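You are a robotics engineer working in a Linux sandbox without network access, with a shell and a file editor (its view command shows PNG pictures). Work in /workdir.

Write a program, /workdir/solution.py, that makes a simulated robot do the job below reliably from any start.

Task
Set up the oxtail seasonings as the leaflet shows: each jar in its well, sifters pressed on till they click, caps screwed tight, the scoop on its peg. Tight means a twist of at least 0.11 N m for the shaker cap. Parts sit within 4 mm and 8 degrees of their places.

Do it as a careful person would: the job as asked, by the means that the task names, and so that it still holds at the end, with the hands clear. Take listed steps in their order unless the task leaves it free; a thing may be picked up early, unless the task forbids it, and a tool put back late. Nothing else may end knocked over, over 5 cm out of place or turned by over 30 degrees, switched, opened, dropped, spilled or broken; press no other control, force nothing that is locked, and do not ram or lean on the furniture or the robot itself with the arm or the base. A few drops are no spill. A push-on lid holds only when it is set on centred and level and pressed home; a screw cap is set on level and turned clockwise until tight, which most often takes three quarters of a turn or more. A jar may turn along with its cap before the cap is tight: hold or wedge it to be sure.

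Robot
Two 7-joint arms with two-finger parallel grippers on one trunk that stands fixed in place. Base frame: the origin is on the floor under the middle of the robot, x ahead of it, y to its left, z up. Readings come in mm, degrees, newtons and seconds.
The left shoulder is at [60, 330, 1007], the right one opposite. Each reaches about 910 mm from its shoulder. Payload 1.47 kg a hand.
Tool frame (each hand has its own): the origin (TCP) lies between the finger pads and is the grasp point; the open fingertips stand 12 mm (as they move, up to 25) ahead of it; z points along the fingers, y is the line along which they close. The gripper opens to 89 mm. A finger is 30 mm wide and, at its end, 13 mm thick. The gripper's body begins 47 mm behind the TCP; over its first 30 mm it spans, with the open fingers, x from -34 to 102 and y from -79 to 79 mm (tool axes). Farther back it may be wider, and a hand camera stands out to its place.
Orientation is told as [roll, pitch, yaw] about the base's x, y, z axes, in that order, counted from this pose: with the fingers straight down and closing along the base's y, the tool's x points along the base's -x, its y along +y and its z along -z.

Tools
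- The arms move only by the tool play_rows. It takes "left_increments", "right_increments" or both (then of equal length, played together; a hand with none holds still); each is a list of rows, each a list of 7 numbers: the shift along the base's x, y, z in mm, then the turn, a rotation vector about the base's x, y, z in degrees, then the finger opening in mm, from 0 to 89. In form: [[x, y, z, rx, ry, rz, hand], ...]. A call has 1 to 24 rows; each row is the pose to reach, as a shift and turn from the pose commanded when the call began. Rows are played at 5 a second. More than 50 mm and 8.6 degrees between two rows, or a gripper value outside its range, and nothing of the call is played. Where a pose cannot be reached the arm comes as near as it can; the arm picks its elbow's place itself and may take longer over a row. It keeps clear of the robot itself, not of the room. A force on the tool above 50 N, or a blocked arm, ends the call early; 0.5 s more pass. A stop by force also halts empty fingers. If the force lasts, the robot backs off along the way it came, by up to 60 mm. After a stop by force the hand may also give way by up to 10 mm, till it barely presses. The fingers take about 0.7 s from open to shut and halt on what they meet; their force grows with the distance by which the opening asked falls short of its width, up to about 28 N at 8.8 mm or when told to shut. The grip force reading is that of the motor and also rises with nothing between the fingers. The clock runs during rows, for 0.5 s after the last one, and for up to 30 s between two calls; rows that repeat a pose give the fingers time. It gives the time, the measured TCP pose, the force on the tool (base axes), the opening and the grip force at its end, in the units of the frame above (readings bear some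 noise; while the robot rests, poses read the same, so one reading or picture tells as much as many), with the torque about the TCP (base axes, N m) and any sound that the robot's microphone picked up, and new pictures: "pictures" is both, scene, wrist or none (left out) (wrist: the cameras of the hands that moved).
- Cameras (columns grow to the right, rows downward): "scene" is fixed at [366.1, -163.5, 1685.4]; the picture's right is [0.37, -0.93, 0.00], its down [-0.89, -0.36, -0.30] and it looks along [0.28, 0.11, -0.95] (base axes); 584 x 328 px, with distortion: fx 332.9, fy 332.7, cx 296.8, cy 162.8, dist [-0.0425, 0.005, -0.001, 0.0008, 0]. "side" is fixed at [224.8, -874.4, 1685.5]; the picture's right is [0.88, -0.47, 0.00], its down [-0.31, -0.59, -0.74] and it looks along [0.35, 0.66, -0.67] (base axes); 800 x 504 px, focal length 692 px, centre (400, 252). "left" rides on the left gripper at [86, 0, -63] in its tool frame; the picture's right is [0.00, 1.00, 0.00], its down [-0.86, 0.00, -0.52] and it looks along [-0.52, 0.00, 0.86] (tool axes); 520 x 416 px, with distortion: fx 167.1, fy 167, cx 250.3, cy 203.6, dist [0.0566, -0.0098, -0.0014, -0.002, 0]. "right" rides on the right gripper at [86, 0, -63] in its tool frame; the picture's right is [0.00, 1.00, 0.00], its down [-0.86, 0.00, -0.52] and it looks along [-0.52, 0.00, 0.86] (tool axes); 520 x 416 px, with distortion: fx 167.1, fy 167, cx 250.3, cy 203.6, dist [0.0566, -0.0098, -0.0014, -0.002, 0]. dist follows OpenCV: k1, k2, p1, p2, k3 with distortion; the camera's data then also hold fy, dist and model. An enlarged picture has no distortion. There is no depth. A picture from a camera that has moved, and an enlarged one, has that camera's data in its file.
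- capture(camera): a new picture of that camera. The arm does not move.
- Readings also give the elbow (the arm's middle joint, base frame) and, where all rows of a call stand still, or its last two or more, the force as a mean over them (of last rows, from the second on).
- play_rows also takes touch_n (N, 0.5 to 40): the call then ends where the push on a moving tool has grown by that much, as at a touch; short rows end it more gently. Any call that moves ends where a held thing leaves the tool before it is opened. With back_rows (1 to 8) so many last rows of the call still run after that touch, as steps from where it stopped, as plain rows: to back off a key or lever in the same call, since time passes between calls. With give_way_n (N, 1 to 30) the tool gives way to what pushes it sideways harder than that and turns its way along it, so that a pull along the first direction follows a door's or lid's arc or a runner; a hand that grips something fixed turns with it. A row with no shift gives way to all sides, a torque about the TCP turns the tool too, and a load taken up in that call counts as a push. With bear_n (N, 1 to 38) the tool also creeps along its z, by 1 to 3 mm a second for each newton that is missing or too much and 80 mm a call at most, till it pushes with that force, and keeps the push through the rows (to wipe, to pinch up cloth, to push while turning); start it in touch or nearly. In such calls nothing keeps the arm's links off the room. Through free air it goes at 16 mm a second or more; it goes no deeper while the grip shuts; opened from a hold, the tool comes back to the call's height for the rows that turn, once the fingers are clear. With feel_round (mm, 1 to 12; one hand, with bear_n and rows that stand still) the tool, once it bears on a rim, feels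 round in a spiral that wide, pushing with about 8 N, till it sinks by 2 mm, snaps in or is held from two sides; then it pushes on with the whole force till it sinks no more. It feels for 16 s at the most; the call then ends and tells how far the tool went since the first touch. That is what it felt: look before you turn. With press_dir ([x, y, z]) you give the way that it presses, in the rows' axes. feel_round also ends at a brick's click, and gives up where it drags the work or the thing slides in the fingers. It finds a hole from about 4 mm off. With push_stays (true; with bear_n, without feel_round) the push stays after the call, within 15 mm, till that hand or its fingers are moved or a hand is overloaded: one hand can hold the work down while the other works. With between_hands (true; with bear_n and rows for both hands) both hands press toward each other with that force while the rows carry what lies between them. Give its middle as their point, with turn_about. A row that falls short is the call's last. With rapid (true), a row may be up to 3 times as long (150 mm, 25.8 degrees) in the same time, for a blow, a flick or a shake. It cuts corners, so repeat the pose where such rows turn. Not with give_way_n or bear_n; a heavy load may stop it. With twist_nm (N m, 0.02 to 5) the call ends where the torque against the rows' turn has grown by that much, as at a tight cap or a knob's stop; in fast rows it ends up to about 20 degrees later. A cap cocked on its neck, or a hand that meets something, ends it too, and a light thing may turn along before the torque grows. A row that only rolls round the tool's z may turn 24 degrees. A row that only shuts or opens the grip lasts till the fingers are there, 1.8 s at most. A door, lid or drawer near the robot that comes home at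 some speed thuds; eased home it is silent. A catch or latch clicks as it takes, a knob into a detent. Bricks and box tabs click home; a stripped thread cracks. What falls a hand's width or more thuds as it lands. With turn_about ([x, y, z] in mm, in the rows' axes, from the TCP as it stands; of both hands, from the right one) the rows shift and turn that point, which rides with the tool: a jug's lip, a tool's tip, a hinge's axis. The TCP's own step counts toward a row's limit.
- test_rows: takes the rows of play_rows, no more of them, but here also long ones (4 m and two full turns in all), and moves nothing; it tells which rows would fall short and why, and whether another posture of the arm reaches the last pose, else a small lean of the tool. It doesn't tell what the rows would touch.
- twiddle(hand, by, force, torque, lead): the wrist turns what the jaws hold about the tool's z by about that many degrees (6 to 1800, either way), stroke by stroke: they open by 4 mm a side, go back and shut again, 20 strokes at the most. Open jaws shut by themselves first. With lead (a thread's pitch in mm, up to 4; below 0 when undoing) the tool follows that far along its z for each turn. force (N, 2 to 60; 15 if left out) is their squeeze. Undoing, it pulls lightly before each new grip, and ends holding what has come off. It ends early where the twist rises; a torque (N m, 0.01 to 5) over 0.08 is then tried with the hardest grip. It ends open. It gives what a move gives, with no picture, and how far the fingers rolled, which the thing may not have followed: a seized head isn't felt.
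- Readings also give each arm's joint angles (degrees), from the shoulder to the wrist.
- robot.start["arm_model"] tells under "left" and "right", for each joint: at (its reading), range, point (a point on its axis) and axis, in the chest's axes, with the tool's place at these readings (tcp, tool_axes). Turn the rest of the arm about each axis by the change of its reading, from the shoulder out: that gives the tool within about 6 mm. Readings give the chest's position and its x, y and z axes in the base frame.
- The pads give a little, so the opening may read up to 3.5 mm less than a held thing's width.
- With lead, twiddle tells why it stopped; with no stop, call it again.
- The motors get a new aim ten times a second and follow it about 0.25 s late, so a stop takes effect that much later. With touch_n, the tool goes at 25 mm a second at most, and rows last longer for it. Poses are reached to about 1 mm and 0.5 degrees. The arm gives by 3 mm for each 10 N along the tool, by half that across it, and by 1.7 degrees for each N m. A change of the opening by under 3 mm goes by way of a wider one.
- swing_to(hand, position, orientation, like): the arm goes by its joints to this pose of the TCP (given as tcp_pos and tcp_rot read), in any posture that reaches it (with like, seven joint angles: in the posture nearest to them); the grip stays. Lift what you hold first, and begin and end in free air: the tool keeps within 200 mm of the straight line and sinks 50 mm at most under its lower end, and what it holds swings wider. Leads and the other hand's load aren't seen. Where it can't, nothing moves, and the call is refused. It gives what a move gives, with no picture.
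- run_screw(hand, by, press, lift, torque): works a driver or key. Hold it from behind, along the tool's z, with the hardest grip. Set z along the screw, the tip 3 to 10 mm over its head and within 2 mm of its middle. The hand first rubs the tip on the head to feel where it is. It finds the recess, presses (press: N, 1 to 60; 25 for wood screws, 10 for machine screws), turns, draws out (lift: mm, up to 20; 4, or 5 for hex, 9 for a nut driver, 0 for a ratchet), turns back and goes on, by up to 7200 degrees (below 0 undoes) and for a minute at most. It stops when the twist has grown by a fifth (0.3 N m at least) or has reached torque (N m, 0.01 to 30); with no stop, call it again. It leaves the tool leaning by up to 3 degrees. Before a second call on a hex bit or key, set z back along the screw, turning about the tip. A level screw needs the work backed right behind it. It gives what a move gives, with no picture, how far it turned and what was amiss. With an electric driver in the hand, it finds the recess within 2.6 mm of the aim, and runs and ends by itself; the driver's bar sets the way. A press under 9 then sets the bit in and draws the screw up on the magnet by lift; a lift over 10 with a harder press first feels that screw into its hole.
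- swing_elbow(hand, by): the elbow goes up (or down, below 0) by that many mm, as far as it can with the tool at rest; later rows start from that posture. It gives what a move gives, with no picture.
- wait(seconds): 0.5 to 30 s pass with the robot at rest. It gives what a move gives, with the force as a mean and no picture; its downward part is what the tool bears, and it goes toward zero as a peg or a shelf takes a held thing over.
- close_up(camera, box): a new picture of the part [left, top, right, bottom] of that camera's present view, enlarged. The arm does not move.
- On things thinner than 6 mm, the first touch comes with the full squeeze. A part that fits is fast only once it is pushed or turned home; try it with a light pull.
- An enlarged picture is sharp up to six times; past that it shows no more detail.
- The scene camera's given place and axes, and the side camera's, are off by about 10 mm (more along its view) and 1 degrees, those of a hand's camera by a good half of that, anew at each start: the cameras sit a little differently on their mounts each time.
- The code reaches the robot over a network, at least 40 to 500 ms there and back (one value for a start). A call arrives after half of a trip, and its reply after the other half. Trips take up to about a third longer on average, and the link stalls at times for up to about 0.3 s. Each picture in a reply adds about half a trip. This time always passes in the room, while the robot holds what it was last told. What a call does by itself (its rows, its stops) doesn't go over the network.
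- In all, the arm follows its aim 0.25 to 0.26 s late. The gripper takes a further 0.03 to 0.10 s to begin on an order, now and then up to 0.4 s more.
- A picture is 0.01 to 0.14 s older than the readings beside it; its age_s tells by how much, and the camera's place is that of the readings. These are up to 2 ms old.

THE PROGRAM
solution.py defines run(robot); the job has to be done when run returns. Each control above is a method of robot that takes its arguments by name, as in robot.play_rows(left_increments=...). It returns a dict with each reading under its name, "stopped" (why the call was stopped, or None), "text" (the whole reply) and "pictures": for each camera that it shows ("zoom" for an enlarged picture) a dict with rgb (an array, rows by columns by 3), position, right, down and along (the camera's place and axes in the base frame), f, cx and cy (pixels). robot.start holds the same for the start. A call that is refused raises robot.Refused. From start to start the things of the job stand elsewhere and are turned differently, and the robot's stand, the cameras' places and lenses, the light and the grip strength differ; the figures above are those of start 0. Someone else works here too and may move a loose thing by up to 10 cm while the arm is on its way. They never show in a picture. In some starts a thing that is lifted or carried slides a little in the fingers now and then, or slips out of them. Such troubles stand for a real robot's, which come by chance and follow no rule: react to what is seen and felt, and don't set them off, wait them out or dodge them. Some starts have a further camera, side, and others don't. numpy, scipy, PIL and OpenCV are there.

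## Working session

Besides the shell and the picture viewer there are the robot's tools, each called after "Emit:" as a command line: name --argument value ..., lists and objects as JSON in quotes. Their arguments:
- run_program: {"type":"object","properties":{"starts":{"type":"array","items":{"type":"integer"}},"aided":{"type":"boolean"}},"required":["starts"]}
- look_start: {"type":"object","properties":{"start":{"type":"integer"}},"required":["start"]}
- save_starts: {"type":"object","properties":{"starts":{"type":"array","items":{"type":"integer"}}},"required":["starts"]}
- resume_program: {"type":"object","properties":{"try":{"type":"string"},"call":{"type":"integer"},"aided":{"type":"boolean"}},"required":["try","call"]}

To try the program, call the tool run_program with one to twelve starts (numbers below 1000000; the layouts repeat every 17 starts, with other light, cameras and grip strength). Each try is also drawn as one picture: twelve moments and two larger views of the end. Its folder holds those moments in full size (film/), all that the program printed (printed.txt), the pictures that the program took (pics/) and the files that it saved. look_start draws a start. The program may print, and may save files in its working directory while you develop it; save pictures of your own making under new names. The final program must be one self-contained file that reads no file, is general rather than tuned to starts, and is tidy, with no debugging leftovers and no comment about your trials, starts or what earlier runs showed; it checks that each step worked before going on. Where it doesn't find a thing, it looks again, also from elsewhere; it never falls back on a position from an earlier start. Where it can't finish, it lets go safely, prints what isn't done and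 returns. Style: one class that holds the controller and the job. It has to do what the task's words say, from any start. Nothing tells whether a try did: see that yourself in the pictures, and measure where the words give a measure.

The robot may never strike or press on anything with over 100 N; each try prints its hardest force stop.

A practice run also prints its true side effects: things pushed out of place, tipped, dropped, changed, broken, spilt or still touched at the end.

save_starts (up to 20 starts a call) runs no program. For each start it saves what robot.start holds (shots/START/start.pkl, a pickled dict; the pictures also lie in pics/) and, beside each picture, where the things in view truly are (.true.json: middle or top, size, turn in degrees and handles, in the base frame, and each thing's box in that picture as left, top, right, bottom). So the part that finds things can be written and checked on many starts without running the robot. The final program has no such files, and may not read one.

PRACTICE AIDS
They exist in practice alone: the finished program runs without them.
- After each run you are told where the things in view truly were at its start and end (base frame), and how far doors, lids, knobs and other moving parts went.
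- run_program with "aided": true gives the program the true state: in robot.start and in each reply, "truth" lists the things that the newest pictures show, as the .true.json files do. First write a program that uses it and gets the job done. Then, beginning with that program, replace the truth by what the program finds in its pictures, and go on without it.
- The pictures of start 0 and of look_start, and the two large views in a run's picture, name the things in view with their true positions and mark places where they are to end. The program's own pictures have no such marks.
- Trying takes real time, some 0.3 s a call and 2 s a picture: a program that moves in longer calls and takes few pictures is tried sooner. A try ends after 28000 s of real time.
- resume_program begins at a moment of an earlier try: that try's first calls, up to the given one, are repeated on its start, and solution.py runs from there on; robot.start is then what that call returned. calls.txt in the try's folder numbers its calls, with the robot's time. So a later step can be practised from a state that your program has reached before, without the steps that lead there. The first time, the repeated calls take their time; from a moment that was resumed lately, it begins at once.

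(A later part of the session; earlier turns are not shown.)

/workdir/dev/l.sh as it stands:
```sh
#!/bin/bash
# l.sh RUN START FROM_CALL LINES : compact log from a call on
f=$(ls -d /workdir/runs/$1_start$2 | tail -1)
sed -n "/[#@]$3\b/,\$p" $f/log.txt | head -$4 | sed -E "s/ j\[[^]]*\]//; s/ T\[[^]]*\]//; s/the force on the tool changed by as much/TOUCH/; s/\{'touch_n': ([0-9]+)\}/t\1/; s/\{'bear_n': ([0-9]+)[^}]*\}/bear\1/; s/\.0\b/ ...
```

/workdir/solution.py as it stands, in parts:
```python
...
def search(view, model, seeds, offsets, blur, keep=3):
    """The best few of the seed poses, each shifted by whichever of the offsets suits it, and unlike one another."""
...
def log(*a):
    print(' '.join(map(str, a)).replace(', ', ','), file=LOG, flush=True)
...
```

Emit:
run_program --starts '[126,127,128,129,130,131,132,133,134,135,136,137]'

```text
start 126: the program crashed; ended at 2601 s after 1076 calls; force stops 0; side effects: sh spoon is still touched; picture: runs/033_start126/film.png
truly, at the start (base frame, mm): square curry jar middle [563.0, 152.0, 790.0], turned -49.0 degrees; square allspice jar middle [738.0, 171.0, 790.0], turned -103.0 degrees; measuring scoop middle [825.0, -59.0, 749.0], turned -76.0 degrees; sifter middle [584.0, 5.0, 744.0], turned 84.0 degrees; shaker cap middle [627.0, -218.0, 751.0], turned 83.0 degrees; sifter middle [680.0, -396.0, 744.0], turned -34.0 degrees; shaker cap middle [733.0, -213.0, 751.0], turned 173.0 degrees; pepper sauce pot middle [595.0, 590.0, 756.0], turned -90.0 degrees
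truly, at the end (base frame, mm): square curry jar middle [722.0, 5.0, 798.0], turned -1.0 degrees; square allspice jar middle [721.0, -84.0, 798.0], turned 178.0 degrees; measuring scoop middle [653.0, -40.0, 759.0], turned -90.0 degrees; sifter middle [721.0, -84.0, 847.0], turned 127.0 degrees; shaker cap middle [722.0, 5.0, 843.0], turned -14.0 degrees; sifter middle [722.0, 5.0, 847.0], turned 76.0 degrees; shaker cap middle [721.0, -84.0, 843.0], turned 93.0 degrees; leaflet middle [995.0, -59.0, 873.0], turned -91.0 degrees; large curried oxtail piece middle [587.0, -524.0, 761.0], turned 131.0 degrees; small curried oxtail piece middle [583.0, -598.0, 761.0], turned -70.0 degrees; large curried oxtail piece middle [587.0, -675.0, 761.0], turned 64.0 degrees; butcher tray middle [620.0, -600.0, 747.0], turned -90.0 degrees; large curried oxtail piece middle [654.0, -525.0, 761.0], turned -70.0 degrees
Traceback (most recent call last):
  File "solution.py", line 1834, in run
    try: Aid(Spy(robot)).run()
         ~~~~~~~~~~~~~~~~~~~^^
  File "solution.py", line 1715, in run
    self.work()
    ~~~~~~~~~^^
  File "solution.py", line 1710, in work
    if self.put('scoop'):
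       ~~~~~~~~^^^^^^^^^
  File "solution.py", line 1790, in method
    out = getattr(super(Aid, self), name)(*a, **k)
  File "solution.py", line 1593, in put
    if not (self.take(name, hand, grip, source) and self.seat(hand, place)):
                                                    ~~~~~~~~~^^^^^^^^^^^^^
  File "solution.py", line 1790, in method
    out = getattr(super(Aid, self), name)(*a, **k)
  File "solution.py", line 1569, in seat
    home = self.hover(hand, aimed, ENTRY[kind] + (14 if kind == 'cap' else 4)) and method(hand, aimed)
                                                                                   ~~~~~~^^^^^^^^^^^^^
  File "solution.py", line 1790, in method
    out = getattr(super(Aid, self), name)(*a, **k)
  File "solution.py", line 1548, in seat_scoop
    short = self.sink(hand, place, 3)
  File "solution.py", line 1448, in sink
    self.slide(hand, self.holding_at(shift(z=-7) @ place), 4.0, touch_n=push)
    ~~~~~~~~~~^^^^^^^^^^^^^^^^^^^^^^^^^^^^^^^^^^^^^^^^^^^^^^^^^^^^^^^^^^^^^^^
  File "solution.py", line 929, in slide
    return self.follow(hand, steps(self.aim[hand], goal, stride), trust, **options)
           ~~~~~~~~~~~^^^^^^^^^^^^^^^^^^^^^^^^^^^^^^^^^^^^^^^^^^^^^^^^^^^^^^^^^^^^^
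  File "solution.py", line 924, in follow
    if not self.play(hand, part + part[-1:] * (2 * last), trust * last, **options):
           ~~~~~~~~~^^^^^^^^^^^^^^^^^^^^^^^^^^^^^^^^^^^^^^^^^^^^^^^^^^^^^^^^^^^^^^
  File "solution.py", line 1796, in play
    ok = super().play(hand, poses, trust, **options)
  File "solution.py", line 915, in play
    self.now = self.robot.play_rows(**self.rows(hand, poses), **options)
               ~~~~~~~~~~~~~~~~~~~~^^^^^^^^^^^^^^^^^^^^^^^^^^^^^^^^^^^^^
  File "solution.py", line 1757, in call
    if self.n > 1100 or out.get('time', 0) > 2600: raise RuntimeError('practice cut off')
                                                   ^^^^^^^^^^^^^^^^^^^^^^^^^^^^^^^^^^^^^^
RuntimeError: practice cut off

start 127: the program ran to its end; ended at 607 s after 302 calls; force stops 0; side effects: none; picture: runs/033_start127/film.png
truly, at the start (base frame, mm): square curry jar middle [714.0, 369.0, 790.0], turned 4.0 degrees; square allspice jar middle [719.0, 270.0, 790.0], turned -15.0 degrees; measuring scoop middle [813.0, 10.0, 749.0], turned 75.0 degrees; sifter middle [571.0, 65.0, 744.0], turned -161.0 degrees; shaker cap middle [559.0, -60.0, 751.0], turned -91.0 degrees; sifter middle [721.0, -61.0, 744.0], turned 70.0 degrees; shaker cap middle [580.0, -150.0, 751.0], turned -56.0 degrees; large curried oxtail piece middle [586.0, -375.0, 761.0], turned 131.0 degrees; large curried oxtail piece middle [654.0, -375.0, 761.0], turned -70.0 degrees; small curried oxtail piece middle [582.0, -449.0, 761.0], turned -70.0 degrees; pepper sauce pot middle [595.0, 740.0, 756.0], turned -90.0 degrees
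truly, at the end (base frame, mm): square curry jar middle [721.0, 154.0, 798.0], turned -2.0 degrees; square allspice jar middle [721.0, 66.0, 798.0], turned -1.0 degrees; measuring scoop middle [653.0, 110.0, 757.0], turned -89.0 degrees; sifter middle [721.0, 154.0, 847.0], turned -102.0 degrees; shaker cap middle [721.0, 154.0, 843.0], turned 148.0 degrees; sifter middle [721.0, 66.0, 847.0], turned 24.0 degrees; shaker cap middle [721.0, 66.0, 843.0], turned 168.0 degrees; large curried oxtail piece middle [586.0, -525.0, 761.0], turned 64.0 degrees; small curried oxtail piece middle [582.0, -449.0, 761.0], turned -70.0 degrees; large curried oxtail piece middle [586.0, -375.0, 761.0], turned 131.0 degrees; butcher tray middle [620.0, -450.0, 747.0], turned -90.0 degrees
All steps are done.

start 128: the program ran to its end; ended at 592 s after 292 calls; force stops 0; side effects: none; picture: runs/033_start128/film.png
truly, at the start (base frame, mm): square curry jar middle [731.0, 109.0, 790.0], turned 32.0 degrees; square allspice jar middle [598.0, 113.0, 790.0], turned 1.0 degrees; measuring scoop middle [730.0, 235.0, 749.0], turned -158.0 degrees; sifter middle [721.0, -299.0, 744.0], turned -33.0 degrees; shaker cap middle [590.0, -122.0, 751.0], turned 31.0 degrees; sifter middle [570.0, -285.0, 744.0], turned -152.0 degrees; shaker cap middle [731.0, -220.0, 751.0], turned -86.0 degrees
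truly, at the end (base frame, mm): square curry jar middle [721.0, 4.0, 798.0], turned 89.0 degrees; square allspice jar middle [721.0, -83.0, 798.0], turned 89.0 degrees; measuring scoop middle [653.0, -40.0, 757.0], turned -89.0 degrees; sifter middle [721.0, 4.0, 847.0], turned 55.0 degrees; shaker cap middle [721.0, 4.0, 843.0], turned -136.0 degrees; sifter middle [721.0, -83.0, 847.0], turned -49.0 degrees; shaker cap middle [721.0, -83.0, 843.0], turned -177.0 degrees; large curried oxtail piece middle [587.0, -524.0, 761.0], turned 131.0 degrees; small curried oxtail piece middle [583.0, -598.0, 761.0], turned -70.0 degrees; pepper sauce pot middle [595.0, 590.0, 756.0], turned -90.0 degrees; large curried oxtail piece middle [587.0, -675.0, 761.0], turned 64.0 degrees; butcher tray middle [620.0, -600.0, 747.0], turned -90.0 degrees; large curried oxtail piece middle [654.0, -525.0, 761.0], turned -70.0 degrees
All steps are done.

start 129: the program ran to its end; ended at 727 s after 345 calls; force stops 0; side effects: none; picture: runs/033_start129/film.png
truly, at the start (base frame, mm): square curry jar middle [764.0, 205.0, 790.0], turned 66.0 degrees; square allspice jar middle [828.0, 283.0, 790.0], turned 168.0 degrees; measuring scoop middle [677.0, 277.0, 749.0], turned 98.0 degrees; sifter middle [562.0, 138.0, 744.0], turned 30.0 degrees; shaker cap middle [624.0, -184.0, 751.0], turned -175.0 degrees; sifter middle [672.0, -286.0, 744.0], turned 25.0 degrees; shaker cap middle [555.0, -49.0, 751.0], turned -159.0 degrees; large curried oxtail piece middle [586.0, -575.0, 761.0], turned 64.0 degrees; small curried oxtail piece middle [582.0, -499.0, 761.0], turned -70.0 degrees; large curried oxtail piece middle [586.0, -425.0, 761.0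], turned 131.0 degrees; butcher tray middle [620.0, -500.0, 747.0], turned -90.0 degrees; small curried oxtail piece middle [654.0, -576.0, 761.0], turned -3.0 degrees; pepper sauce pot middle [595.0, 690.0, 756.0], turned -90.0 degrees; large curried oxtail piece middle [654.0, -500.0, 761.0], turned -3.0 degrees
truly, at the end (base frame, mm): square curry jar middle [721.0, 104.0, 798.0], turned 88.0 degrees; square allspice jar middle [721.0, 16.0, 798.0], turned 89.0 degrees; measuring scoop middle [653.0, 58.0, 757.0], turned -90.0 degrees; sifter middle [721.0, 104.0, 847.0], turned 147.0 degrees; shaker cap middle [721.0, 104.0, 843.0], turned 48.0 degrees; sifter middle [721.0, 16.0, 847.0], turned 126.0 degrees; shaker cap middle [721.0, 16.0, 843.0], turned 139.0 degrees; small curried oxtail piece middle [582.0, -499.0, 761.0], turned -70.0 degrees; large curried oxtail piece middle [586.0, -425.0, 761.0], turned 131.0 degrees; large curried oxtail piece middle [586.0, -575.0, 761.0], turned 64.0 degrees; butcher tray middle [620.0, -500.0, 747.0], turned -90.0 degrees; large curried oxtail piece middle [654.0, -500.0, 761.0], turned -3.0 degrees
All steps are done.

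start 130: the program crashed; ended at 2626 s after 626 calls; force stops 0; side effects: none; picture: runs/033_start130/film.png
truly, at the start (base frame, mm): square curry jar middle [726.0, 312.0, 790.0], turned 46.0 degrees; square allspice jar middle [555.0, 43.0, 790.0], turned -177.0 degrees; measuring scoop middle [596.0, -67.0, 749.0], turned -22.0 degrees; sifter middle [818.0, -169.0, 744.0], turned 58.0 degrees; shaker cap middle [744.0, -114.0, 751.0], turned -66.0 degrees; sifter middle [654.0, -227.0, 744.0], turned 57.0 degrees; shaker cap middle [630.0, 220.0, 751.0], turned -77.0 degrees; pepper sauce pot middle [595.0, 690.0, 756.0], turned -90.0 degrees; large curried oxtail piece middle [586.0, -424.0, 761.0], turned 131.0 degrees
truly, at the end (base frame, mm): square curry jar middle [720.0, 123.0, 798.0], turned -90.0 degrees; square allspice jar middle [555.0, 43.0, 790.0], turned -177.0 degrees; measuring scoop middle [596.0, -67.0, 749.0], turned -22.0 degrees; sifter middle [818.0, -169.0, 744.0], turned 58.0 degrees; shaker cap middle [744.0, -114.0, 751.0], turned -66.0 degrees; sifter middle [654.0, -227.0, 744.0], turned 57.0 degrees; shaker cap middle [630.0, 220.0, 751.0], turned -77.0 degrees; large curried oxtail piece middle [586.0, -424.0, 761.0], turned 131.0 degrees; large curried oxtail piece middle [654.0, -425.0, 761.0], turned -70.0 degrees; small curried oxtail piece middle [583.0, -498.0, 761.0], turned -70.0 degrees; large curried oxtail piece middle [654.0, -500.0, 761.0], turned -3.0 degrees; butcher tray middle [620.0, -500.0, 747.0], turned -90.0 degrees; marinating rack middle [799.0, -500.0, 761.0], turned -90.0 degrees; large curried oxtail piece middle [587.0, -575.0, 761.0], turned 64.0 degrees; small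 curried oxtail piece middle [654.0, -576.0, 761.0], turned -3.0 degrees; pepper sauce pot middle [595.0, 690.0, 756.0], turned -90.0 degrees
Traceback (most recent call last):
  File "solution.py", line 1834, in run
    try: Aid(Spy(robot)).run()
         ~~~~~~~~~~~~~~~~~~~^^
  File "solution.py", line 1715, in run
    self.work()
    ~~~~~~~~~^^
  File "solution.py", line 1697, in work
    if not self.put(jar):
           ~~~~~~~~^^^^^
  File "solution.py", line 1790, in method
    out = getattr(super(Aid, self), name)(*a, **k)
  File "solution.py", line 1585, in put
    if self.missing() and not self.survey():
                              ~~~~~~~~~~~^^
  File "solution.py", line 1790, in method
    out = getattr(super(Aid, self), name)(*a, **k)
  File "solution.py", line 1220, in survey
    self.travel(hand, self.lookout(hand, centre, 160, -22, 260))
    ~~~~~~~~~~~^^^^^^^^^^^^^^^^^^^^^^^^^^^^^^^^^^^^^^^^^^^^^^^^^
  File "solution.py", line 1013, in travel
    return path is not None and self.follow(hand, path) and self.arrived(hand, goal)
                                ~~~~~~~~~~~^^^^^^^^^^^^
  File "solution.py", line 924, in follow
    if not self.play(hand, part + part[-1:] * (2 * last), trust * last, **options):
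           ~~~~~~~~~^^^^^^^^^^^^^^^^^^^^^^^^^^^^^^^^^^^^^^^^^^^^^^^^^^^^^^^^^^^^^^
  File "solution.py", line 1796, in play
    ok = super().play(hand, poses, trust, **options)
  File "solution.py", line 915, in play
    self.now = self.robot.play_rows(**self.rows(hand, poses), **options)
               ~~~~~~~~~~~~~~~~~~~~^^^^^^^^^^^^^^^^^^^^^^^^^^^^^^^^^^^^^
  File "solution.py", line 1757, in call
    if self.n > 1100 or out.get('time', 0) > 2600: raise RuntimeError('practice cut off')
                                                   ^^^^^^^^^^^^^^^^^^^^^^^^^^^^^^^^^^^^^^
RuntimeError: practice cut off

start 131: the program ran to its end; ended at 587 s after 286 calls; force stops 0; side effects: none; picture: runs/033_start131/film.png
truly, at the start (base frame, mm): square curry jar middle [625.0, 83.0, 790.0], turned 75.0 degrees; square allspice jar middle [542.0, 18.0, 790.0], turned -15.0 degrees; measuring scoop middle [665.0, 186.0, 749.0], turned 22.0 degrees; sifter middle [606.0, -303.0, 744.0], turned -80.0 degrees; shaker cap middle [607.0, -150.0, 751.0], turned -139.0 degrees; sifter middle [661.0, -383.0, 744.0], turned -148.0 degrees; shaker cap middle [620.0, -226.0, 751.0], turned 6.0 degrees; large curried oxtail piece middle [587.0, -524.0, 761.0], turned 131.0 degrees
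truly, at the end (base frame, mm): square curry jar middle [721.0, 4.0, 798.0], turned 179.0 degrees; square allspice jar middle [721.0, -84.0, 798.0], turned 88.0 degrees; measuring scoop middle [653.0, -42.0, 757.0], turned -89.0 degrees; sifter middle [721.0, -84.0, 847.0], turned 38.0 degrees; shaker cap middle [721.0, 4.0, 843.0], turned -35.0 degrees; sifter middle [721.0, 4.0, 847.0], turned -45.0 degrees; shaker cap middle [721.0, -84.0, 843.0], turned -85.0 degrees; large curried oxtail piece middle [587.0, -524.0, 761.0], turned 131.0 degrees; small curried oxtail piece middle [583.0, -598.0, 761.0], turned -70.0 degrees; pepper sauce pot middle [595.0, 590.0, 756.0], turned -90.0 degrees; large curried oxtail piece middle [587.0, -675.0, 761.0], turned 64.0 degrees; butcher tray middle [620.0, -600.0, 747.0], turned -90.0 degrees; large curried oxtail piece middle [654.0, -525.0, 761.0], turned -70.0 degrees
All steps are done.

start 132: the program ran to its end; ended at 854 s after 378 calls; force stops 0; side effects: none; picture: runs/033_start132/film.png
truly, at the start (base frame, mm): square curry jar middle [561.0, 114.0, 790.0], turned -103.0 degrees; square allspice jar middle [735.0, 298.0, 790.0], turned 27.0 degrees; measuring scoop middle [758.0, 170.0, 749.0], turned 109.0 degrees; sifter middle [604.0, -116.0, 744.0], turned -23.0 degrees; shaker cap middle [621.0, -234.0, 751.0], turned -84.0 degrees; sifter middle [762.0, -133.0, 744.0], turned 137.0 degrees; shaker cap middle [687.0, -188.0, 751.0], turned -86.0 degrees; large curried oxtail piece middle [586.0, -424.0, 761.0], turned 131.0 degrees; large curried oxtail piece middle [654.0, -425.0, 761.0], turned -70.0 degrees; small curried oxtail piece middle [583.0, -498.0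, 761.0], turned -70.0 degrees
truly, at the end (base frame, mm): square curry jar middle [721.0, 104.0, 798.0], turned -1.0 degrees; square allspice jar middle [721.0, 16.0, 798.0], turned 88.0 degrees; measuring scoop middle [653.0, 60.0, 757.0], turned -89.0 degrees; sifter middle [721.0, 104.0, 847.0], turned 80.0 degrees; shaker cap middle [721.0, 104.0, 843.0], turned 142.0 degrees; sifter middle [721.0, 16.0, 847.0], turned 178.0 degrees; shaker cap middle [721.0, 16.0, 843.0], turned -178.0 degrees; small curried oxtail piece middle [583.0, -498.0, 761.0], turned -70.0 degrees; large curried oxtail piece middle [586.0, -424.0, 761.0], turned 131.0 degrees; large curried oxtail piece middle [587.0, -575.0, 761.0], turned 64.0 degrees; butcher tray middle [620.0, -500.0, 747.0], turned -90.0 degrees; large curried oxtail piece middle [654.0, -500.0, 761.0], turned -3.0 degrees; pepper sauce pot middle [595.0, 690.0, 756.0], turned -90.0 degrees
All steps are done.

start 133: the program ran to its end; ended at 1472 s after 649 calls; force stops 0; side effects: none; picture: runs/033_start133/film.png
truly, at the start (base frame, mm): square curry jar middle [555.0, 190.0, 790.0], turned -158.0 degrees; square allspice jar middle [816.0, 335.0, 790.0], turned -133.0 degrees; measuring scoop middle [713.0, 238.0, 749.0], turned -171.0 degrees; sifter middle [569.0, 60.0, 744.0], turned 45.0 degrees; shaker cap middle [770.0, -247.0, 751.0], turned 107.0 degrees; sifter middle [829.0, -2.0, 744.0], turned -7.0 degrees; shaker cap middle [642.0, -115.0, 751.0], turned 32.0 degrees; pepper sauce pot middle [595.0, 690.0, 756.0], turned -90.0 degrees; large curried oxtail piece middle [586.0, -425.0, 761.0], turned 131.0 degrees
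truly, at the end (base frame, mm): square curry jar middle [721.0, 104.0, 798.0], turned -91.0 degrees; square allspice jar middle [721.0, 16.0, 798.0], turned 178.0 degrees; measuring scoop middle [653.0, 60.0, 757.0], turned -90.0 degrees; sifter middle [721.0, 16.0, 847.0], turned 102.0 degrees; shaker cap middle [721.0, 104.0, 843.0], turned 15.0 degrees; sifter middle [721.0, 104.0, 847.0], turned -39.0 degrees; shaker cap middle [721.0, 16.0, 843.0], turned -107.0 degrees; small curried oxtail piece middle [582.0, -499.0, 761.0], turned -70.0 degrees; large curried oxtail piece middle [586.0, -425.0, 761.0], turned 131.0 degrees; large curried oxtail piece middle [586.0, -575.0, 761.0], turned 64.0 degrees; butcher tray middle [620.0, -500.0, 747.0], turned -90.0 degrees; large curried oxtail piece middle [654.0, -500.0, 761.0], turned -3.0 degrees
All steps are done.

start 134: the program ran to its end; ended at 962 s after 394 calls; force stops 0; side effects: none; picture: runs/033_start134/film.png
truly, at the start (base frame, mm): square curry jar middle [573.0, 59.0, 790.0], turned 162.0 degrees; square allspice jar middle [632.0, 255.0, 790.0], turned 66.0 degrees; measuring scoop middle [790.0, 231.0, 749.0], turned 32.0 degrees; sifter middle [706.0, -94.0, 744.0], turned 178.0 degrees; shaker cap middle [565.0, -114.0, 751.0], turned 23.0 degrees; sifter middle [757.0, -187.0, 744.0], turned 22.0 degrees; shaker cap middle [679.0, -246.0, 751.0], turned 169.0 degrees; large curried oxtail piece middle [587.0, -575.0, 761.0], turned 64.0 degrees; small curried oxtail piece middle [583.0, -498.0, 761.0], turned -70.0 degrees; large curried oxtail piece middle [586.0, -424.0, 761.0], turned 131.0 degrees
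truly, at the end (base frame, mm): square curry jar middle [721.0, 104.0, 798.0], turned -91.0 degrees; square allspice jar middle [721.0, 16.0, 798.0], turned 178.0 degrees; measuring scoop middle [653.0, 59.0, 757.0], turned -89.0 degrees; sifter middle [721.0, 104.0, 847.0], turned 132.0 degrees; shaker cap middle [721.0, 104.0, 843.0], turned -24.0 degrees; sifter middle [721.0, 16.0, 847.0], turned 94.0 degrees; shaker cap middle [721.0, 16.0, 843.0], turned 92.0 degrees; small curried oxtail piece middle [583.0, -498.0, 761.0], turned -70.0 degrees; large curried oxtail piece middle [586.0, -424.0, 761.0], turned 131.0 degrees; large curried oxtail piece middle [587.0, -575.0, 761.0], turned 64.0 degrees; butcher tray middle [620.0, -500.0, 747.0], turned -90.0 degrees; large curried oxtail piece middle [654.0, -500.0, 761.0], turned -3.0 degrees
All steps are done.

start 135: the program ran to its end; ended at 418 s after 156 calls; force stops 0; side effects: none; picture: runs/033_start135/film.png
truly, at the start (base frame, mm): square curry jar middle [707.0, 247.0, 790.0], turned 66.0 degrees; square allspice jar middle [779.0, 141.0, 790.0], turned -66.0 degrees; measuring scoop middle [600.0, 112.0, 749.0], turned -130.0 degrees; sifter middle [790.0, -194.0, 744.0], turned -144.0 degrees; shaker cap middle [683.0, -270.0, 751.0], turned -173.0 degrees; sifter middle [559.0, -223.0, 744.0], turned -125.0 degrees; shaker cap middle [571.0, -135.0, 751.0], turned -114.0 degrees; small curried oxtail piece middle [583.0, -598.0, 761.0], turned -70.0 degrees; large curried oxtail piece middle [587.0, -675.0, 761.0], turned 64.0 degrees; large curried oxtail piece middle [587.0, -524.0, 761.0], turned 131.0 degrees; butcher tray middle [620.0, -600.0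, 747.0], turned -90.0 degrees; large curried oxtail piece middle [654.0, -600.0, 761.0], turned -3.0 degrees; small curried oxtail piece middle [654.0, -676.0, 761.0], turned -3.0 degrees; large curried oxtail piece middle [654.0, -525.0, 761.0], turned -70.0 degrees
truly, at the end (base frame, mm): square curry jar middle [721.0, 4.0, 798.0], turned -180.0 degrees; square allspice jar middle [828.0, 140.0, 763.0], turned -15.0 degrees; measuring scoop middle [600.0, 112.0, 749.0], turned -130.0 degrees; sifter middle [790.0, -194.0, 744.0], turned -144.0 degrees; shaker cap middle [683.0, -270.0, 751.0], turned -173.0 degrees; sifter middle [559.0, -223.0, 744.0], turned -125.0 degrees; shaker cap middle [571.0, -135.0, 751.0], turned -114.0 degrees; large curried oxtail piece middle [587.0, -524.0, 761.0], turned 131.0 degrees; small curried oxtail piece middle [583.0, -598.0, 761.0], turned -70.0 degrees; pepper sauce pot middle [595.0, 590.0, 756.0], turned -90.0 degrees; large curried oxtail piece middle [587.0, -675.0, 761.0], turned 64.0 degrees; butcher tray middle [620.0, -600.0, 747.0], turned -90.0 degrees; large curried oxtail piece middle [654.0, -525.0, 761.0], turned -70.0 degrees
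Not done: the allspice jar in its well; the sifter clicked on the curry jar; the sifter clicked on the allspice jar; the cap tight on the curry jar; the cap tight on the allspice jar; the scoop on its peg

start 136: the program ran to its end; ended at 797 s after 328 calls; force stops 0; side effects: none; picture: runs/033_start136/film.png
truly, at the start (base frame, mm): square curry jar middle [563.0, -100.0, 790.0], turned 85.0 degrees; square allspice jar middle [813.0, 41.0, 790.0], turned 12.0 degrees; measuring scoop middle [736.0, 124.0, 749.0], turned 165.0 degrees; sifter middle [831.0, -115.0, 744.0], turned -103.0 degrees; shaker cap middle [689.0, -263.0, 751.0], turned -156.0 degrees; sifter middle [654.0, -339.0, 744.0], turned 106.0 degrees; shaker cap middle [571.0, -186.0, 751.0], turned 116.0 degrees
truly, at the end (base frame, mm): square curry jar middle [721.0, 4.0, 798.0], turned 178.0 degrees; square allspice jar middle [721.0, -83.0, 798.0], turned -1.0 degrees; measuring scoop middle [653.0, -42.0, 757.0], turned -90.0 degrees; sifter middle [721.0, 4.0, 847.0], turned -135.0 degrees; shaker cap middle [721.0, 4.0, 843.0], turned 113.0 degrees; sifter middle [721.0, -83.0, 847.0], turned 112.0 degrees; shaker cap middle [721.0, -83.0, 843.0], turned 40.0 degrees; large curried oxtail piece middle [587.0, -524.0, 761.0], turned 131.0 degrees; small curried oxtail piece middle [583.0, -598.0, 761.0], turned -70.0 degrees; pepper sauce pot middle [595.0, 590.0, 756.0], turned -90.0 degrees; large curried oxtail piece middle [587.0, -675.0, 761.0], turned 64.0 degrees
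All steps are done.

start 137: the program ran to its end; ended at 624 s after 303 calls; force stops 0; side effects: none; picture: runs/033_start137/film.png
truly, at the start (base frame, mm): square curry jar middle [575.0, 53.0, 790.0], turned 82.0 degrees; square allspice jar middle [606.0, 275.0, 790.0], turned 136.0 degrees; measuring scoop middle [802.0, -16.0, 749.0], turned -65.0 degrees; sifter middle [565.0, 166.0, 744.0], turned -21.0 degrees; shaker cap middle [612.0, -79.0, 751.0], turned -174.0 degrees; sifter middle [553.0, -155.0, 744.0], turned -39.0 degrees; shaker cap middle [699.0, 227.0, 751.0], turned -120.0 degrees; large curried oxtail piece middle [586.0, -424.0, 761.0], turned 131.0 degrees; large curried oxtail piece middle [654.0, -425.0, 761.0], turned -70.0 degrees; small curried oxtail piece middle [583.0, -498.0, 761.0], turned -70.0 degrees; large curried oxtail piece middle [654.0, -500.0, 761.0], turned -3.0 degrees; butcher tray middle [620.0, -500.0, 747.0], turned -90.0 degrees; large curried oxtail piece middle [587.0, -575.0, 761.0], turned 64.0 degrees; small curried oxtail piece middle [654.0, -576.0, 761.0], turned -3.0 degrees
truly, at the end (base frame, mm): square curry jar middle [721.0, 104.0, 798.0], turned 178.0 degrees; square allspice jar middle [720.0, 16.0, 798.0], turned 179.0 degrees; measuring scoop middle [653.0, 60.0, 757.0], turned -90.0 degrees; sifter middle [721.0, 104.0, 847.0], turned 100.0 degrees; shaker cap middle [721.0, 104.0, 843.0], turned 137.0 degrees; sifter middle [720.0, 16.0, 847.0], turned 79.0 degrees; shaker cap middle [720.0, 16.0, 843.0], turned 74.0 degrees; small curried oxtail piece middle [583.0, -498.0, 761.0], turned -70.0 degrees; large curried oxtail piece middle [587.0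, -575.0, 761.0], turned 64.0 degrees; large curried oxtail piece middle [586.0, -424.0, 761.0], turned 131.0 degrees; butcher tray middle [620.0, -500.0, 747.0], turned -90.0 degrees; large curried oxtail piece middle [654.0, -500.0, 761.0], turned -3.0 degrees
All steps are done.
```

```bash
cd /workdir; python3 dev/sum.py 033 | cut -c1-420
```

```text
== 126 timeError('practice cut off')
                                                   ^^^^^^^^^^^^^^^^^^^^^^^^^^^^^^^^^^^^^^
RuntimeError: practice cut off
  [scoop@56] >put_aside; >set_down
  [curry@77] p26 held 0.89 [2.2,0.0,6.1] 2
  [allspice@97] LEFT #109; <hover False; <seat False; >survey
  [allspice@139] >put_aside; p43 left allspice 0.48 REJ; <take False; >survey
  [allspice@173] >put_aside; <take False
  [allspice@177] >put_aside; >hand_over left @187; >hand_over left @187; >set_down; p59 held 0.63 [-5.0,-0.7,-5.4] 14; <hover False; p60 held 0.83 [10.6,-0.1,-26.6] 27; >survey
  [allspice@221] >put_aside; p71 left allspice 0.47 REJ; <take False; >survey
  [allspice@244] >put_aside; p82 left allspice 0.47 REJ; <take False; >survey
  [allspice@268] >put_aside; >hand_over left @279; <grasp False; >hand_over right @311; >set_down; p97 held 0.86 [-0.8,0.1,6.9] 1
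  [scoop@529] <seat_scoop False; <seat_scoop False; <seat_scoop False; <seat_scoop False; <seat_scoop False; <seat_scoop False; >set_down; <seat False; >survey; p137 held 0.87 [1.1,0.3,-3.7] 0; <seat_scoop False; <seat_scoop False; <seat_scoop False; <seat_scoop False; <seat_scoop False; <seat_scoop False; >set_down; <seat False; >survey; p151 held 0.99 [3.8,0.2,-3.9] 1; <seat_scoop False; <seat_scoop False; <seat_sc
== 127 All steps are done.
  [allspice@73] p26 held 0.90 [0.7,0.4,6.0] 3; >feel_in
  [scoop@248] >put_aside; >set_down
== 128 All steps are done.

== 129 All steps are done.
  [allspice@76] p24 left allspice 0.47 REJ; <take False; >survey; >feel_in
  [scoop@274] <seat_scoop False; <seat_scoop False; <seat_scoop False; <seat_scoop False
== 130 timeError('practice cut off')
                                                   ^^^^^^^^^^^^^^^^^^^^^^^^^^^^^^^^^^^^^^
RuntimeError: practice cut off
  [curry@55] LEFT #67; <hover False; <seat False; >survey
  [curry@250] >put_aside; p80 left curry 0.89 REJ; <take False; >survey
  [curry@320] >put_aside; p104 left curry 0.89 REJ; <take False; >survey; p131 left curry 0.36 REJ; <take False; >survey
== 131 All steps are done.

== 132 All steps are done.
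  [red curry@139] p37 right red 0.10 REJ; <take False; >survey
  [scoop@269] >put_aside; >set_down; <seat_scoop False; <seat_scoop False; <seat_scoop False; <seat_scoop False; <seat_scoop False
== 133 All steps are done.
  [first sifter@55] >put_aside; >set_down
  [scoop@281] <seat_scoop False; <seat_scoop False; LEFT #317; <hover False; <seat False; >survey
  [scoop@332] >put_aside; <take False
  [scoop@336] >put_aside; >hand_over left @346; >set_down; p62 held 0.85 [2.7,0.6,0.4] 5; <seat_scoop False; <seat_scoop False; <hover False; <seat_scoop False; <seat_scoop False; <seat_scoop False; >set_down; <seat False; >survey; <seat_scoop False; <seat_scoop False; <seat_scoop False; <seat_scoop False; <seat_scoop False; <seat_scoop False; >set_down; <seat False; >survey; p98 held 0.97 [4.9,0.6,-3.6] 1; <seat_sco
== 134 All steps are done.
  [scoop@265] <seat_scoop False; <seat_scoop False; <seat_scoop False; <seat_scoop False; <seat_scoop False; <seat_scoop False; >set_down; <seat False; >survey
== 135 cked on the curry jar; the sifter clicked on the allspice jar; the cap tight on the curry jar; the cap tight on the allspice jar; the scoop on its peg
  [allspice@76] LEFT #88; <hover False; <seat False; >survey
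  [allspice@153] >put_aside; <put_aside False; <put False
== 136 All steps are done.
  [allspice@52] p22 held 0.91 [3.5,1.9,2.9] 4; >feel_in; <seat_jar False; p23 held 0.79 [-11.4,-0.3,-19.9] 20; >feel_in
  [first sifter curry@106] <grasp False; <take False; >survey
== 137 All steps are done.
  [scoop@52] >put_aside; >set_down
```

```bash
cd /workdir; dev/l.sh 033 129 274 75
```

```text
>put scoop @274
>take scoop left [-82,5,-0] [-10.3,0,29.2] @274
  . 568s #276 l n15  at[678.5,270.3,883.6] a[-82,5,0] e[0.4,0.3,0.1,0.2] F[0.6,-0.1,-0.7] w30.9 
  p54 examine left scoop 0.98 moved [-0.1,-0.7,0]  
  . 572s #278 l n7 t4 at[678,269.1,816.8] a[-82,5,0] e[0.1,-0.5,0.3,0.2] F[0.2,-0.3,-0.3] w30.9 
  p55 examine left scoop 0.89 moved [0,0,0]  
>grasp scoop left [-10,0,29] [677,276,739] @279
  . 575s #280 l n4 t4 at[678.8,266.8,788.1] a[-82,5,0] e[0.5,-0.4,-0.5,0.2] F[0.2,0.2,-0.3] w30.9 
  . 577s #281 l n4 t4 at[677.9,265.4,773.8] a[-82,5,0] e[-0.5,-0.4,0.7,0.6] F[0.2,0,-0.2] w30.9 
  . 578s #282 l n3 t4 at[678.9,265.6,767.9] a[-82,5,0] e[0.4,0.2,-0.8,0.2] F[-0.3,-0.2,0] w30.9 
  . 580s #283 l n3  at[678.9,265.6,767.9] a[-82,5,0] e[0.2,0.1,-0.5,0.1] F[-0.3,0,0.1] w16.2 
  . 581s #284 l n5  at[678.3,266,792.9] a[-82,5,0] e[-0.4,0.5,-0.5,0.1] F[0.2,0,-0.1] w16.2 
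>seat left [654,59,747] @284
>hover left [654,59,747] 21 @284
  . 588s #286 l n20  at[603.5,164.8,817.5] a[-179,5,-3] e[-0.9,0.2,-1,0.3] F[-1.1,0.8,-0.5] w16.2 
  . 593s #287 l n22  at[651,69.3,818.8] a[90,5,-6] e[-0.2,-0.2,0.3,0.2] F[0.5,-0.1,0.1] w16.2 
  p56 held True 1.00 [0.4,-0.6,-0.7] 1 prior  now 
  . 597s #289 l n3 t3 at[650.6,70,808.1] a[90,5,-6] e[-0.1,0.2,0.2,0.4] F[-0.2,-0.2,-0.4] w16.2 
  . 598s #290 l n3 t3 at[650.3,70.2,800.4] a[90,5,-6] e[-0.4,0.4,-0.5,0.4] F[0.3,0.1,-0.2] w16.2 
  . 599s #291 l n3 t3 at[651.2,69.5,796.4] a[91,6,-6] e[0.5,-0.3,0.5,0.4] F[0.1,0.1,-0.1] w16.2 
>seat_scoop left [654,59,747] @291
  ! 601s #292 l n10 t3 at[651,69.9,778.3] a[91,6,-6] e[0.3,0.1,10.4,0.3] F[-0.5,1.4,0.6] w16.2 TOUCH
  ! 606s #293 l n22 bear2 at[650.8,70.2,777.5] a[91,5,-6] e[0.1,0.4,-0.7,0.2] F[-1.4,0.9,2.5] w16.2 
  ! 611s #294 l n22 bear2 at[651.1,70.2,777.5] a[91,5,-6] e[0.4,0.4,0,0.3] F[-0.9,2.2,3] w16.2 
  ! 616s #295 l n22 bear2 at[650.8,70.1,777.5] a[91,5,-6] e[0.1,0.3,0,0.2] F[-0.5,2.2,2.1] w16.2 
<seat_scoop False
  . 618s #296 l n7  at[650.1,69,802.9] a[91,5,-6] e[-0.7,-1.1,-0.9,0.2] F[-0.1,0.1,-0.3] w16.2 
>hover left [654,59,747] 21 @296
  . 620s #298 l n4  at[650.8,69.2,817.6] a[91,5,-6] e[0.1,-0.6,-0.3,0.2] F[0.2,0.2,-0.3] w16.2 
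  p57 held True 0.99 [0.1,-0.1,-0.3] 0 prior  now 
  . 623s #300 l n3 t3 at[650.3,70.2,807.9] a[91,6,-6] e[-0.3,0.6,0.2,0.3] F[0.3,-0.2,-0.2] w16.2 
  . 624s #301 l n3 t3 at[650.3,68.7,799.7] a[91,6,-6] e[-0.3,-0.9,-1,0.3] F[0.1,-0.2,-0.3] w16.2 
  . 626s #302 l n3 t3 at[651.1,70.2,795.1] a[91,6,-6] e[0.5,0.6,-0.6,0.4] F[0.2,0,-0.3] w16.2 
>seat_scoop left [654,59,747] @302
  ! 628s #303 l n9 t3 at[651,70.1,777.7] a[91,5,-6] e[0.4,0.5,10,0.5] F[0,0.2,0.1] w16.2 TOUCH
  ! 633s #304 l n22 bear2 at[650.9,70,777.6] a[91,6,-5] e[0.3,0.4,-0.2,0.4] F[-1.4,3.4,3.4] w16.2 
  ! 638s #305 l n22 bear2 at[650.6,69.9,777.8] a[91,6,-6] e[0,0.3,0.2,0.3] F[-0.1,2.2,2.7] w16.2 
  ! 643s #306 l n22 bear2 at[650.2,70,777.2] a[91,6,-6] e[-0.4,0.4,-0.6,0.2] F[1.8,1.7,0.8] w16.2 
<seat_scoop False
  . 645s #307 l n7  at[650.4,68.4,802.2] a[91,6,-6] e[0.2,-1.6,-1.5,0.2] F[0,-0.1,-0.4] w16.2 
>hover left [654,61,747] 21 @307
  . 646s #309 l n4  at[650.8,70.4,818] a[91,6,-6] e[0.2,-0.4,0.3,0.2] F[0,0,-0.5] w16.2 
  p58 held True 0.96 [0.1,0,-0.2] 0 prior  now 
  . 650s #311 l n3 t3 at[650.8,70.5,806.7] a[91,6,-6] e[0.1,-0.2,-0.9,0.5] F[0,0.2,-0.2] w16.2 
  . 651s #312 l n3 t3 at[650.5,70.9,800.4] a[91,7,-6] e[-0.2,0.2,-0.2,0.4] F[-0.6,0,-0.2] w16.2 
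  . 652s #313 l n3 t3 at[650.5,70.9,796.2] a[91,6,-6] e[-0.2,0.2,0.6,0.2] F[-0.2,-0.3,-0.3] w16.2 
>seat_scoop left [654,61,747] @313
  ! 654s #314 l n10 t3 at[650.7,70.6,777.5] a[91,6,-6] e[0,-0.1,9.9,0.2] F[0,0,0] w16.2 TOUCH
  ! 660s #315 l n22 bear2 at[651.4,71.5,777.2] a[91,6,-6] e[0.7,0.8,-0.3,0.4] F[-1.1,0.6,3.5] w16.2 
  ! 665s #316 l n22 bear2 at[650.7,71.2,777.5] a[91,6,-6] e[0,0.5,0.3,0.2] F[-0.3,-0.5,3.3] w16.2 
  ! 670s #317 l n22 bear2 at[650.8,69.8,777.5] a[91,6,-6] e[0.1,-0.9,0,0.4] F[-0.3,1.3,2.9] w16.2 
<seat_scoop False
  . 672s #318 l n7  at[649.5,69.5,801.8] a[91,7,-6] e[-1.3,-0.3,-1.8,0.4] F[0.1,-0.3,-0.4] w16.2 
>hover left [654,58,747] 21 @318
  . 673s #320 l n4  at[650.9,68.2,816.7] a[91,6,-6] e[0.2,-0.1,-0.9,0.1] F[0,-0.2,-0.4] w16.2 
  p59 held True 0.98 [0.1,0,-0.1] 0 prior  now 
  . 676s #322 l n3 t3 at[650.8,68.4,807.8] a[91,7,-6] e[0.1,0.2,0.3,0.2] F[-0.1,-0.4,0] w16.2 
  . 678s #323 l n3 t3 at[651.1,68.1,800.7] a[91,7,-6] e[0.4,-0.1,0.2,0.2] F[0.1,-0.2,-0.3] w16.2 
  . 679s #324 l n3 t3 at[650.7,68.9,795.5] a[91,6,-6] e[0,0.7,0,0.5] F[-0.1,-0.1,-0.7] w16.2 
>seat_scoop left [654,58,747] @324
  ! 680s #325 l n9 t3 at[650.2,69.4,789.9] a[91,6,-6] e[-0.5,1.2,22.4,0.5] F[0.3,1.5,1] w16.2 TOUCH
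  ! 686s #326 l n22 bear2 at[650.7,69.4,779.5] a[91,7,-6] e[0,1.2,-10.5,0.4] F[-0.5,4,-0.2] w16.2 
  ! 688s #327 l n10 bear3 at[650.2,69.7,777.1] a[91,6,-5] e[-0.5,0.3,-2.4,0.7] F[-0.1,1.7,1.9] w16.2 
  ! 693s #328 l n22 bear2 at[650.6,69.5,777.1] a[91,6,-6] e[-0.1,1.3,-0.1,0.2] F[-0.5,2.6,3.3] w16.2 
  ! 698s #329 l n22 bear2 at[650.3,69.4,777.1] a[91,7,-6] e[-0.4,1.2,0,0.1] F[-0.3,3.4,2.6] w16.2 
<seat_scoop False
  . 700s #330 l n7  at[650.9,68.3,802.5] a[91,7,-6] e[0.6,-1.1,-1,0] F[-0.2,-0.1,-0.3] w16.2 
>hover left [655,59,747] 21 @330
  . 702s #332 l n4  at[651.9,68.6,816.9] a[91,7,-6] e[0,-0.8,-0.6,0.1] F[0,0,-0.4] w16.2 
  p60 held True 0.99 [0,0,-0.1] 0 prior  now 
  . 705s #334 l n3 t3 at[651.9,69.6,807.2] a[91,7,-6] e[0,0.4,-0.3,0.4] F[0.1,-0.1,-0.2] w16.2 
  . 706s #335 l n3 t3 at[652,69.3,801.1] a[91,7,-6] e[0.1,0.1,0.6,0.1] F[0.2,0.1,-0.4] w16.2 
  . 708s #336 l n3 t3 at[651.7,68.6,795.1] a[91,7,-6] e[-0.2,-0.6,-0.4,0.4] F[0.1,-0.1,-0.2] w16.2 
>seat_scoop left [655,59,747] @336
  ! 709s #337 l n9 t3 at[651.8,69.1,790.1] a[91,7,-6] e[-0.1,-0.1,22.6,0.4] F[-1.1,0.8,-0.4] w16.2 TOUCH
```

```bash
cd /workdir; ls runs/031_start114 | head -20; grep -n -A16 "def seat_scoop" runs/031_start114/solution.py 2>/dev/null | head -30; cat > tmp/t.py <<'EOF'
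import glob,re
for d in sorted(glob.glob('/workdir/runs/02[79]_start*')+glob.glob('/workdir/runs/03[13]_start*')):
    L=open(d+'/log.txt').read().split('\n'); out=[]; take=''
    for i,l in enumerate(L):
        if l.startswith('>take scoop'): take=l.split()[4]
        if l.startswith('>seat_scoop'):
            m=re.search(r'at\[\S+,\S+,(\S+)\] a(\S+) e\[[^,]+,[^,]+,([^,]+),',L[i+1]); s=float(m[3])-7; z0=float(m[1]); t=f'{s:.1f}'
            for k in L[i+2:i+9]:
                if 'bear_n' not in k: break
                t+=f">{s+float(re.search(r'at.[^,]+,[^,]+,([^]]+)',k)[1])-z0:.1f}"
            if not out or out[-1][0]!=take: out.append((take,m[2],[]))
            out[-1][2].append(t)
    print(d[-12:],*[f"\n    {a} {b} {' '.join(c[:7])}" if n else f"{a} {b} {' '.join(c[:7])}" for n,(a,b,c) in enumerate(out)])
EOF
python3 tmp/t.py | cut -c1-230
```

```text
calls.txt
film
film.png
log.txt
pics
pics.pkl
printed.txt
solution.py
states.pkl
1498:    def seat_scoop(self, hand, place):
1499-        """Lowers the scoop over its peg, trying to either side where the handle meets a rib."""
1500-        for aside in (0, 1.4, -1.4, 2.2, -2.2):
1501-            aimed = place @ shift(y=aside)
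1502-            if aside:
1503-                self.slide(hand, self.holding_at(shift(z=9) @ aimed), 4.0)
1504-            short = self.sink(hand, aimed, 3)
1505-            if not 3.8 < short - self.overhang() < 9 or not self.still_holds(hand):
1506-                return short - self.overhang() <= 3.8
1507-        return False
1508-
1509-    def seat(self, hand, place):
1510-        """Brings the held thing home, lifting it and looking anew where it meets an edge."""
1511-        kind = KINDS[self.held]
1512-        method = dict(jar=self.seat_jar, sifter=self.seat_sifter, cap=self.seat_cap, scoop=self.seat_scoop)[kind]
1513-        self.sounds = ''
1514-        for nudge in ((0, 0), (0, 0), (0, 1.2), (0, -1.2), (1.2, 0), (-1.2, 0)):
027_start100 [29.7,0.0,32.0] [87,-25,-6] 2.1
027_start101
027_start102 [-10.3,0.0,29.2] [-90,-5,6] 5.5 2.4
027_start103 [-10.3,0.0,29.2] [90,5,-6] 2.5
027_start104
027_start105 [-10.3,0.0,29.2] [-90,-2,6] 3.5
027_start106 [-10.3,0.0,29.2] [91,3,-5] 4.2
027_start107 [-10.3,0.0,29.2] [91,6,-6] 2.4
027_start108 [-10.3,0.0,29.2] [91,5,-6] 3.8
027_start109 [-10.3,0.0,29.2] [91,5,-6] 2.4
027_start110 [-10.3,0.0,29.2] [91,6,-6] 3.2
027_start111 [-10.3,0.0,29.2] [-89,-4,6] 2.9
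029_start101 [-10.3,0.0,29.2] [91,5,-6] 2.5
029_start104 [-10.3,0.0,29.2] [91,5,-6] 2.7
029_start112 [-10.3,0.0,29.2] [91,6,-5] 4.6
029_start113 [-10.3,0.0,29.2] [90,6,-5] 3.5
031_start114 [-10.3,0.0,29.2] [91,6,-7] 3.2
031_start115 [-10.3,0.0,29.2] [90,5,-6] 5.1 5.2 3.0
031_start116 [-10.3,0.0,29.2] [-89,-4,6] 15.2 2.8
031_start117 [-10.3,0.0,29.2] [91,8,-6] 21.4 20.6 21.0 20.3 20.4 5.1 4.5
031_start118 [-10.3,0.0,29.2] [91,5,-6] 2.4
031_start119 [-10.3,0.0,29.2] [-90,-3,6] 12.3 15.0
031_start120
031_start121 [-10.3,0.0,29.2] [91,5,-6] 5.5
031_start122 [-10.3,0.0,29.2] [-90,0,6] 12.7 13.5 13.9 13.3 13.4 12.9 3.6
031_start123 [-10.3,0.0,29.2] [91,5,-7] 5.1
031_start124 [-10.3,0.0,29.2] [91,5,-6] 2.2
031_start125 [-10.3,0.0,29.2] [91,6,-6] 9.0Traceback (most recent call last):
  File "/workdir/tmp/t.py", line 7, in <module>
    m=re.search(r'at\[\S+,\S+,(\S+)\] a(\S+) e\[[^,]+,[^,]+,([^,]+),',L[i+1]); s=float(m[3])-7; z0=float(m[1]); t=f'{s:.1f}'
                                                                                       ~^^^
TypeError: 'NoneType' object is not subscriptable
```

```bash
cd /workdir; sed -i "s/        if l.startswith('>seat_scoop'):/        if l.startswith('>seat_scoop') and ' at[' in L[i+1]:/; s/glob.glob('\/workdir\/runs\/02\[79\]_start\*')+glob.glob('\/workdir\/runs\/03\[13\]_start\*')/glob.glob('\/workdir\/runs\/033_start*')/" tmp/t.py; python3 tmp/t.py | cut -c1-230
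```

```text
033_start126 [-10.3,0.0,29.2] [91,4,-6] 3.9>3.5>3.5>3.7 4.1>3.0>3.5>3.5 3.9>3.1>3.5>3.0 3.0>3.5>3.3>3.5 3.6>2.9>3.4>3.5 3.2>2.8>3.0>2.5 3.1>3.0>3.6>2.9
033_start127 [-10.3,0.0,29.2] [-90,-5,6] 2.4
033_start128 [-10.3,0.0,29.2] [-89,-4,6] 0.6
033_start129 [-10.3,0.0,29.2] [91,6,-6] 3.4>2.6>2.6>2.6 3.0>2.9>3.1>2.5 2.9>2.6>2.9>2.9 15.4>5.0>2.6>2.6>2.6 15.6>3.3>2.4
033_start130
033_start131 [-10.3,0.0,29.2] [91,5,-6] 17.4>2.9>2.6>2.5
033_start132 [-10.3,0.0,29.2] [91,6,-6] 3.5>2.9>2.9>2.7 2.9>2.9>2.9>2.8 2.6>2.6>2.7>2.5 3.6>3.0>2.9>2.8 3.0>2.9>2.5>2.5 7.0>2.4>2.6>2.4
033_start133 [-10.3,0.0,29.2] [-89,-5,6] 9.9>6.1>6.2>6.9>7.1 13.3>2.8>2.8>2.9>3.1 7.1>6.7>7.1>6.7 5.9>5.0>5.2>5.2 9.3>4.8>4.8>5.0>4.8 7.5>4.2>4.5>4.5>4.6 4.7>3.7>3.6>3.0
033_start134 [29.7,0.0,32.0] [88,-22,-6] 6.4>6.5>6.2>6.0 6.5>5.9>5.8>5.9 6.2>5.7>5.8>5.7 5.4>5.1>5.1>4.8 4.0>3.9>4.4>4.0 4.4>3.4>3.6>3.7 
    [-10.3,0.0,29.2] [91,4,-6] 2.3
033_start135
033_start136 [-10.3,0.0,29.2] [-90,-5,6] 2.0
033_start137 [-10.3,0.0,29.2] [91,5,-6] 1.9
```

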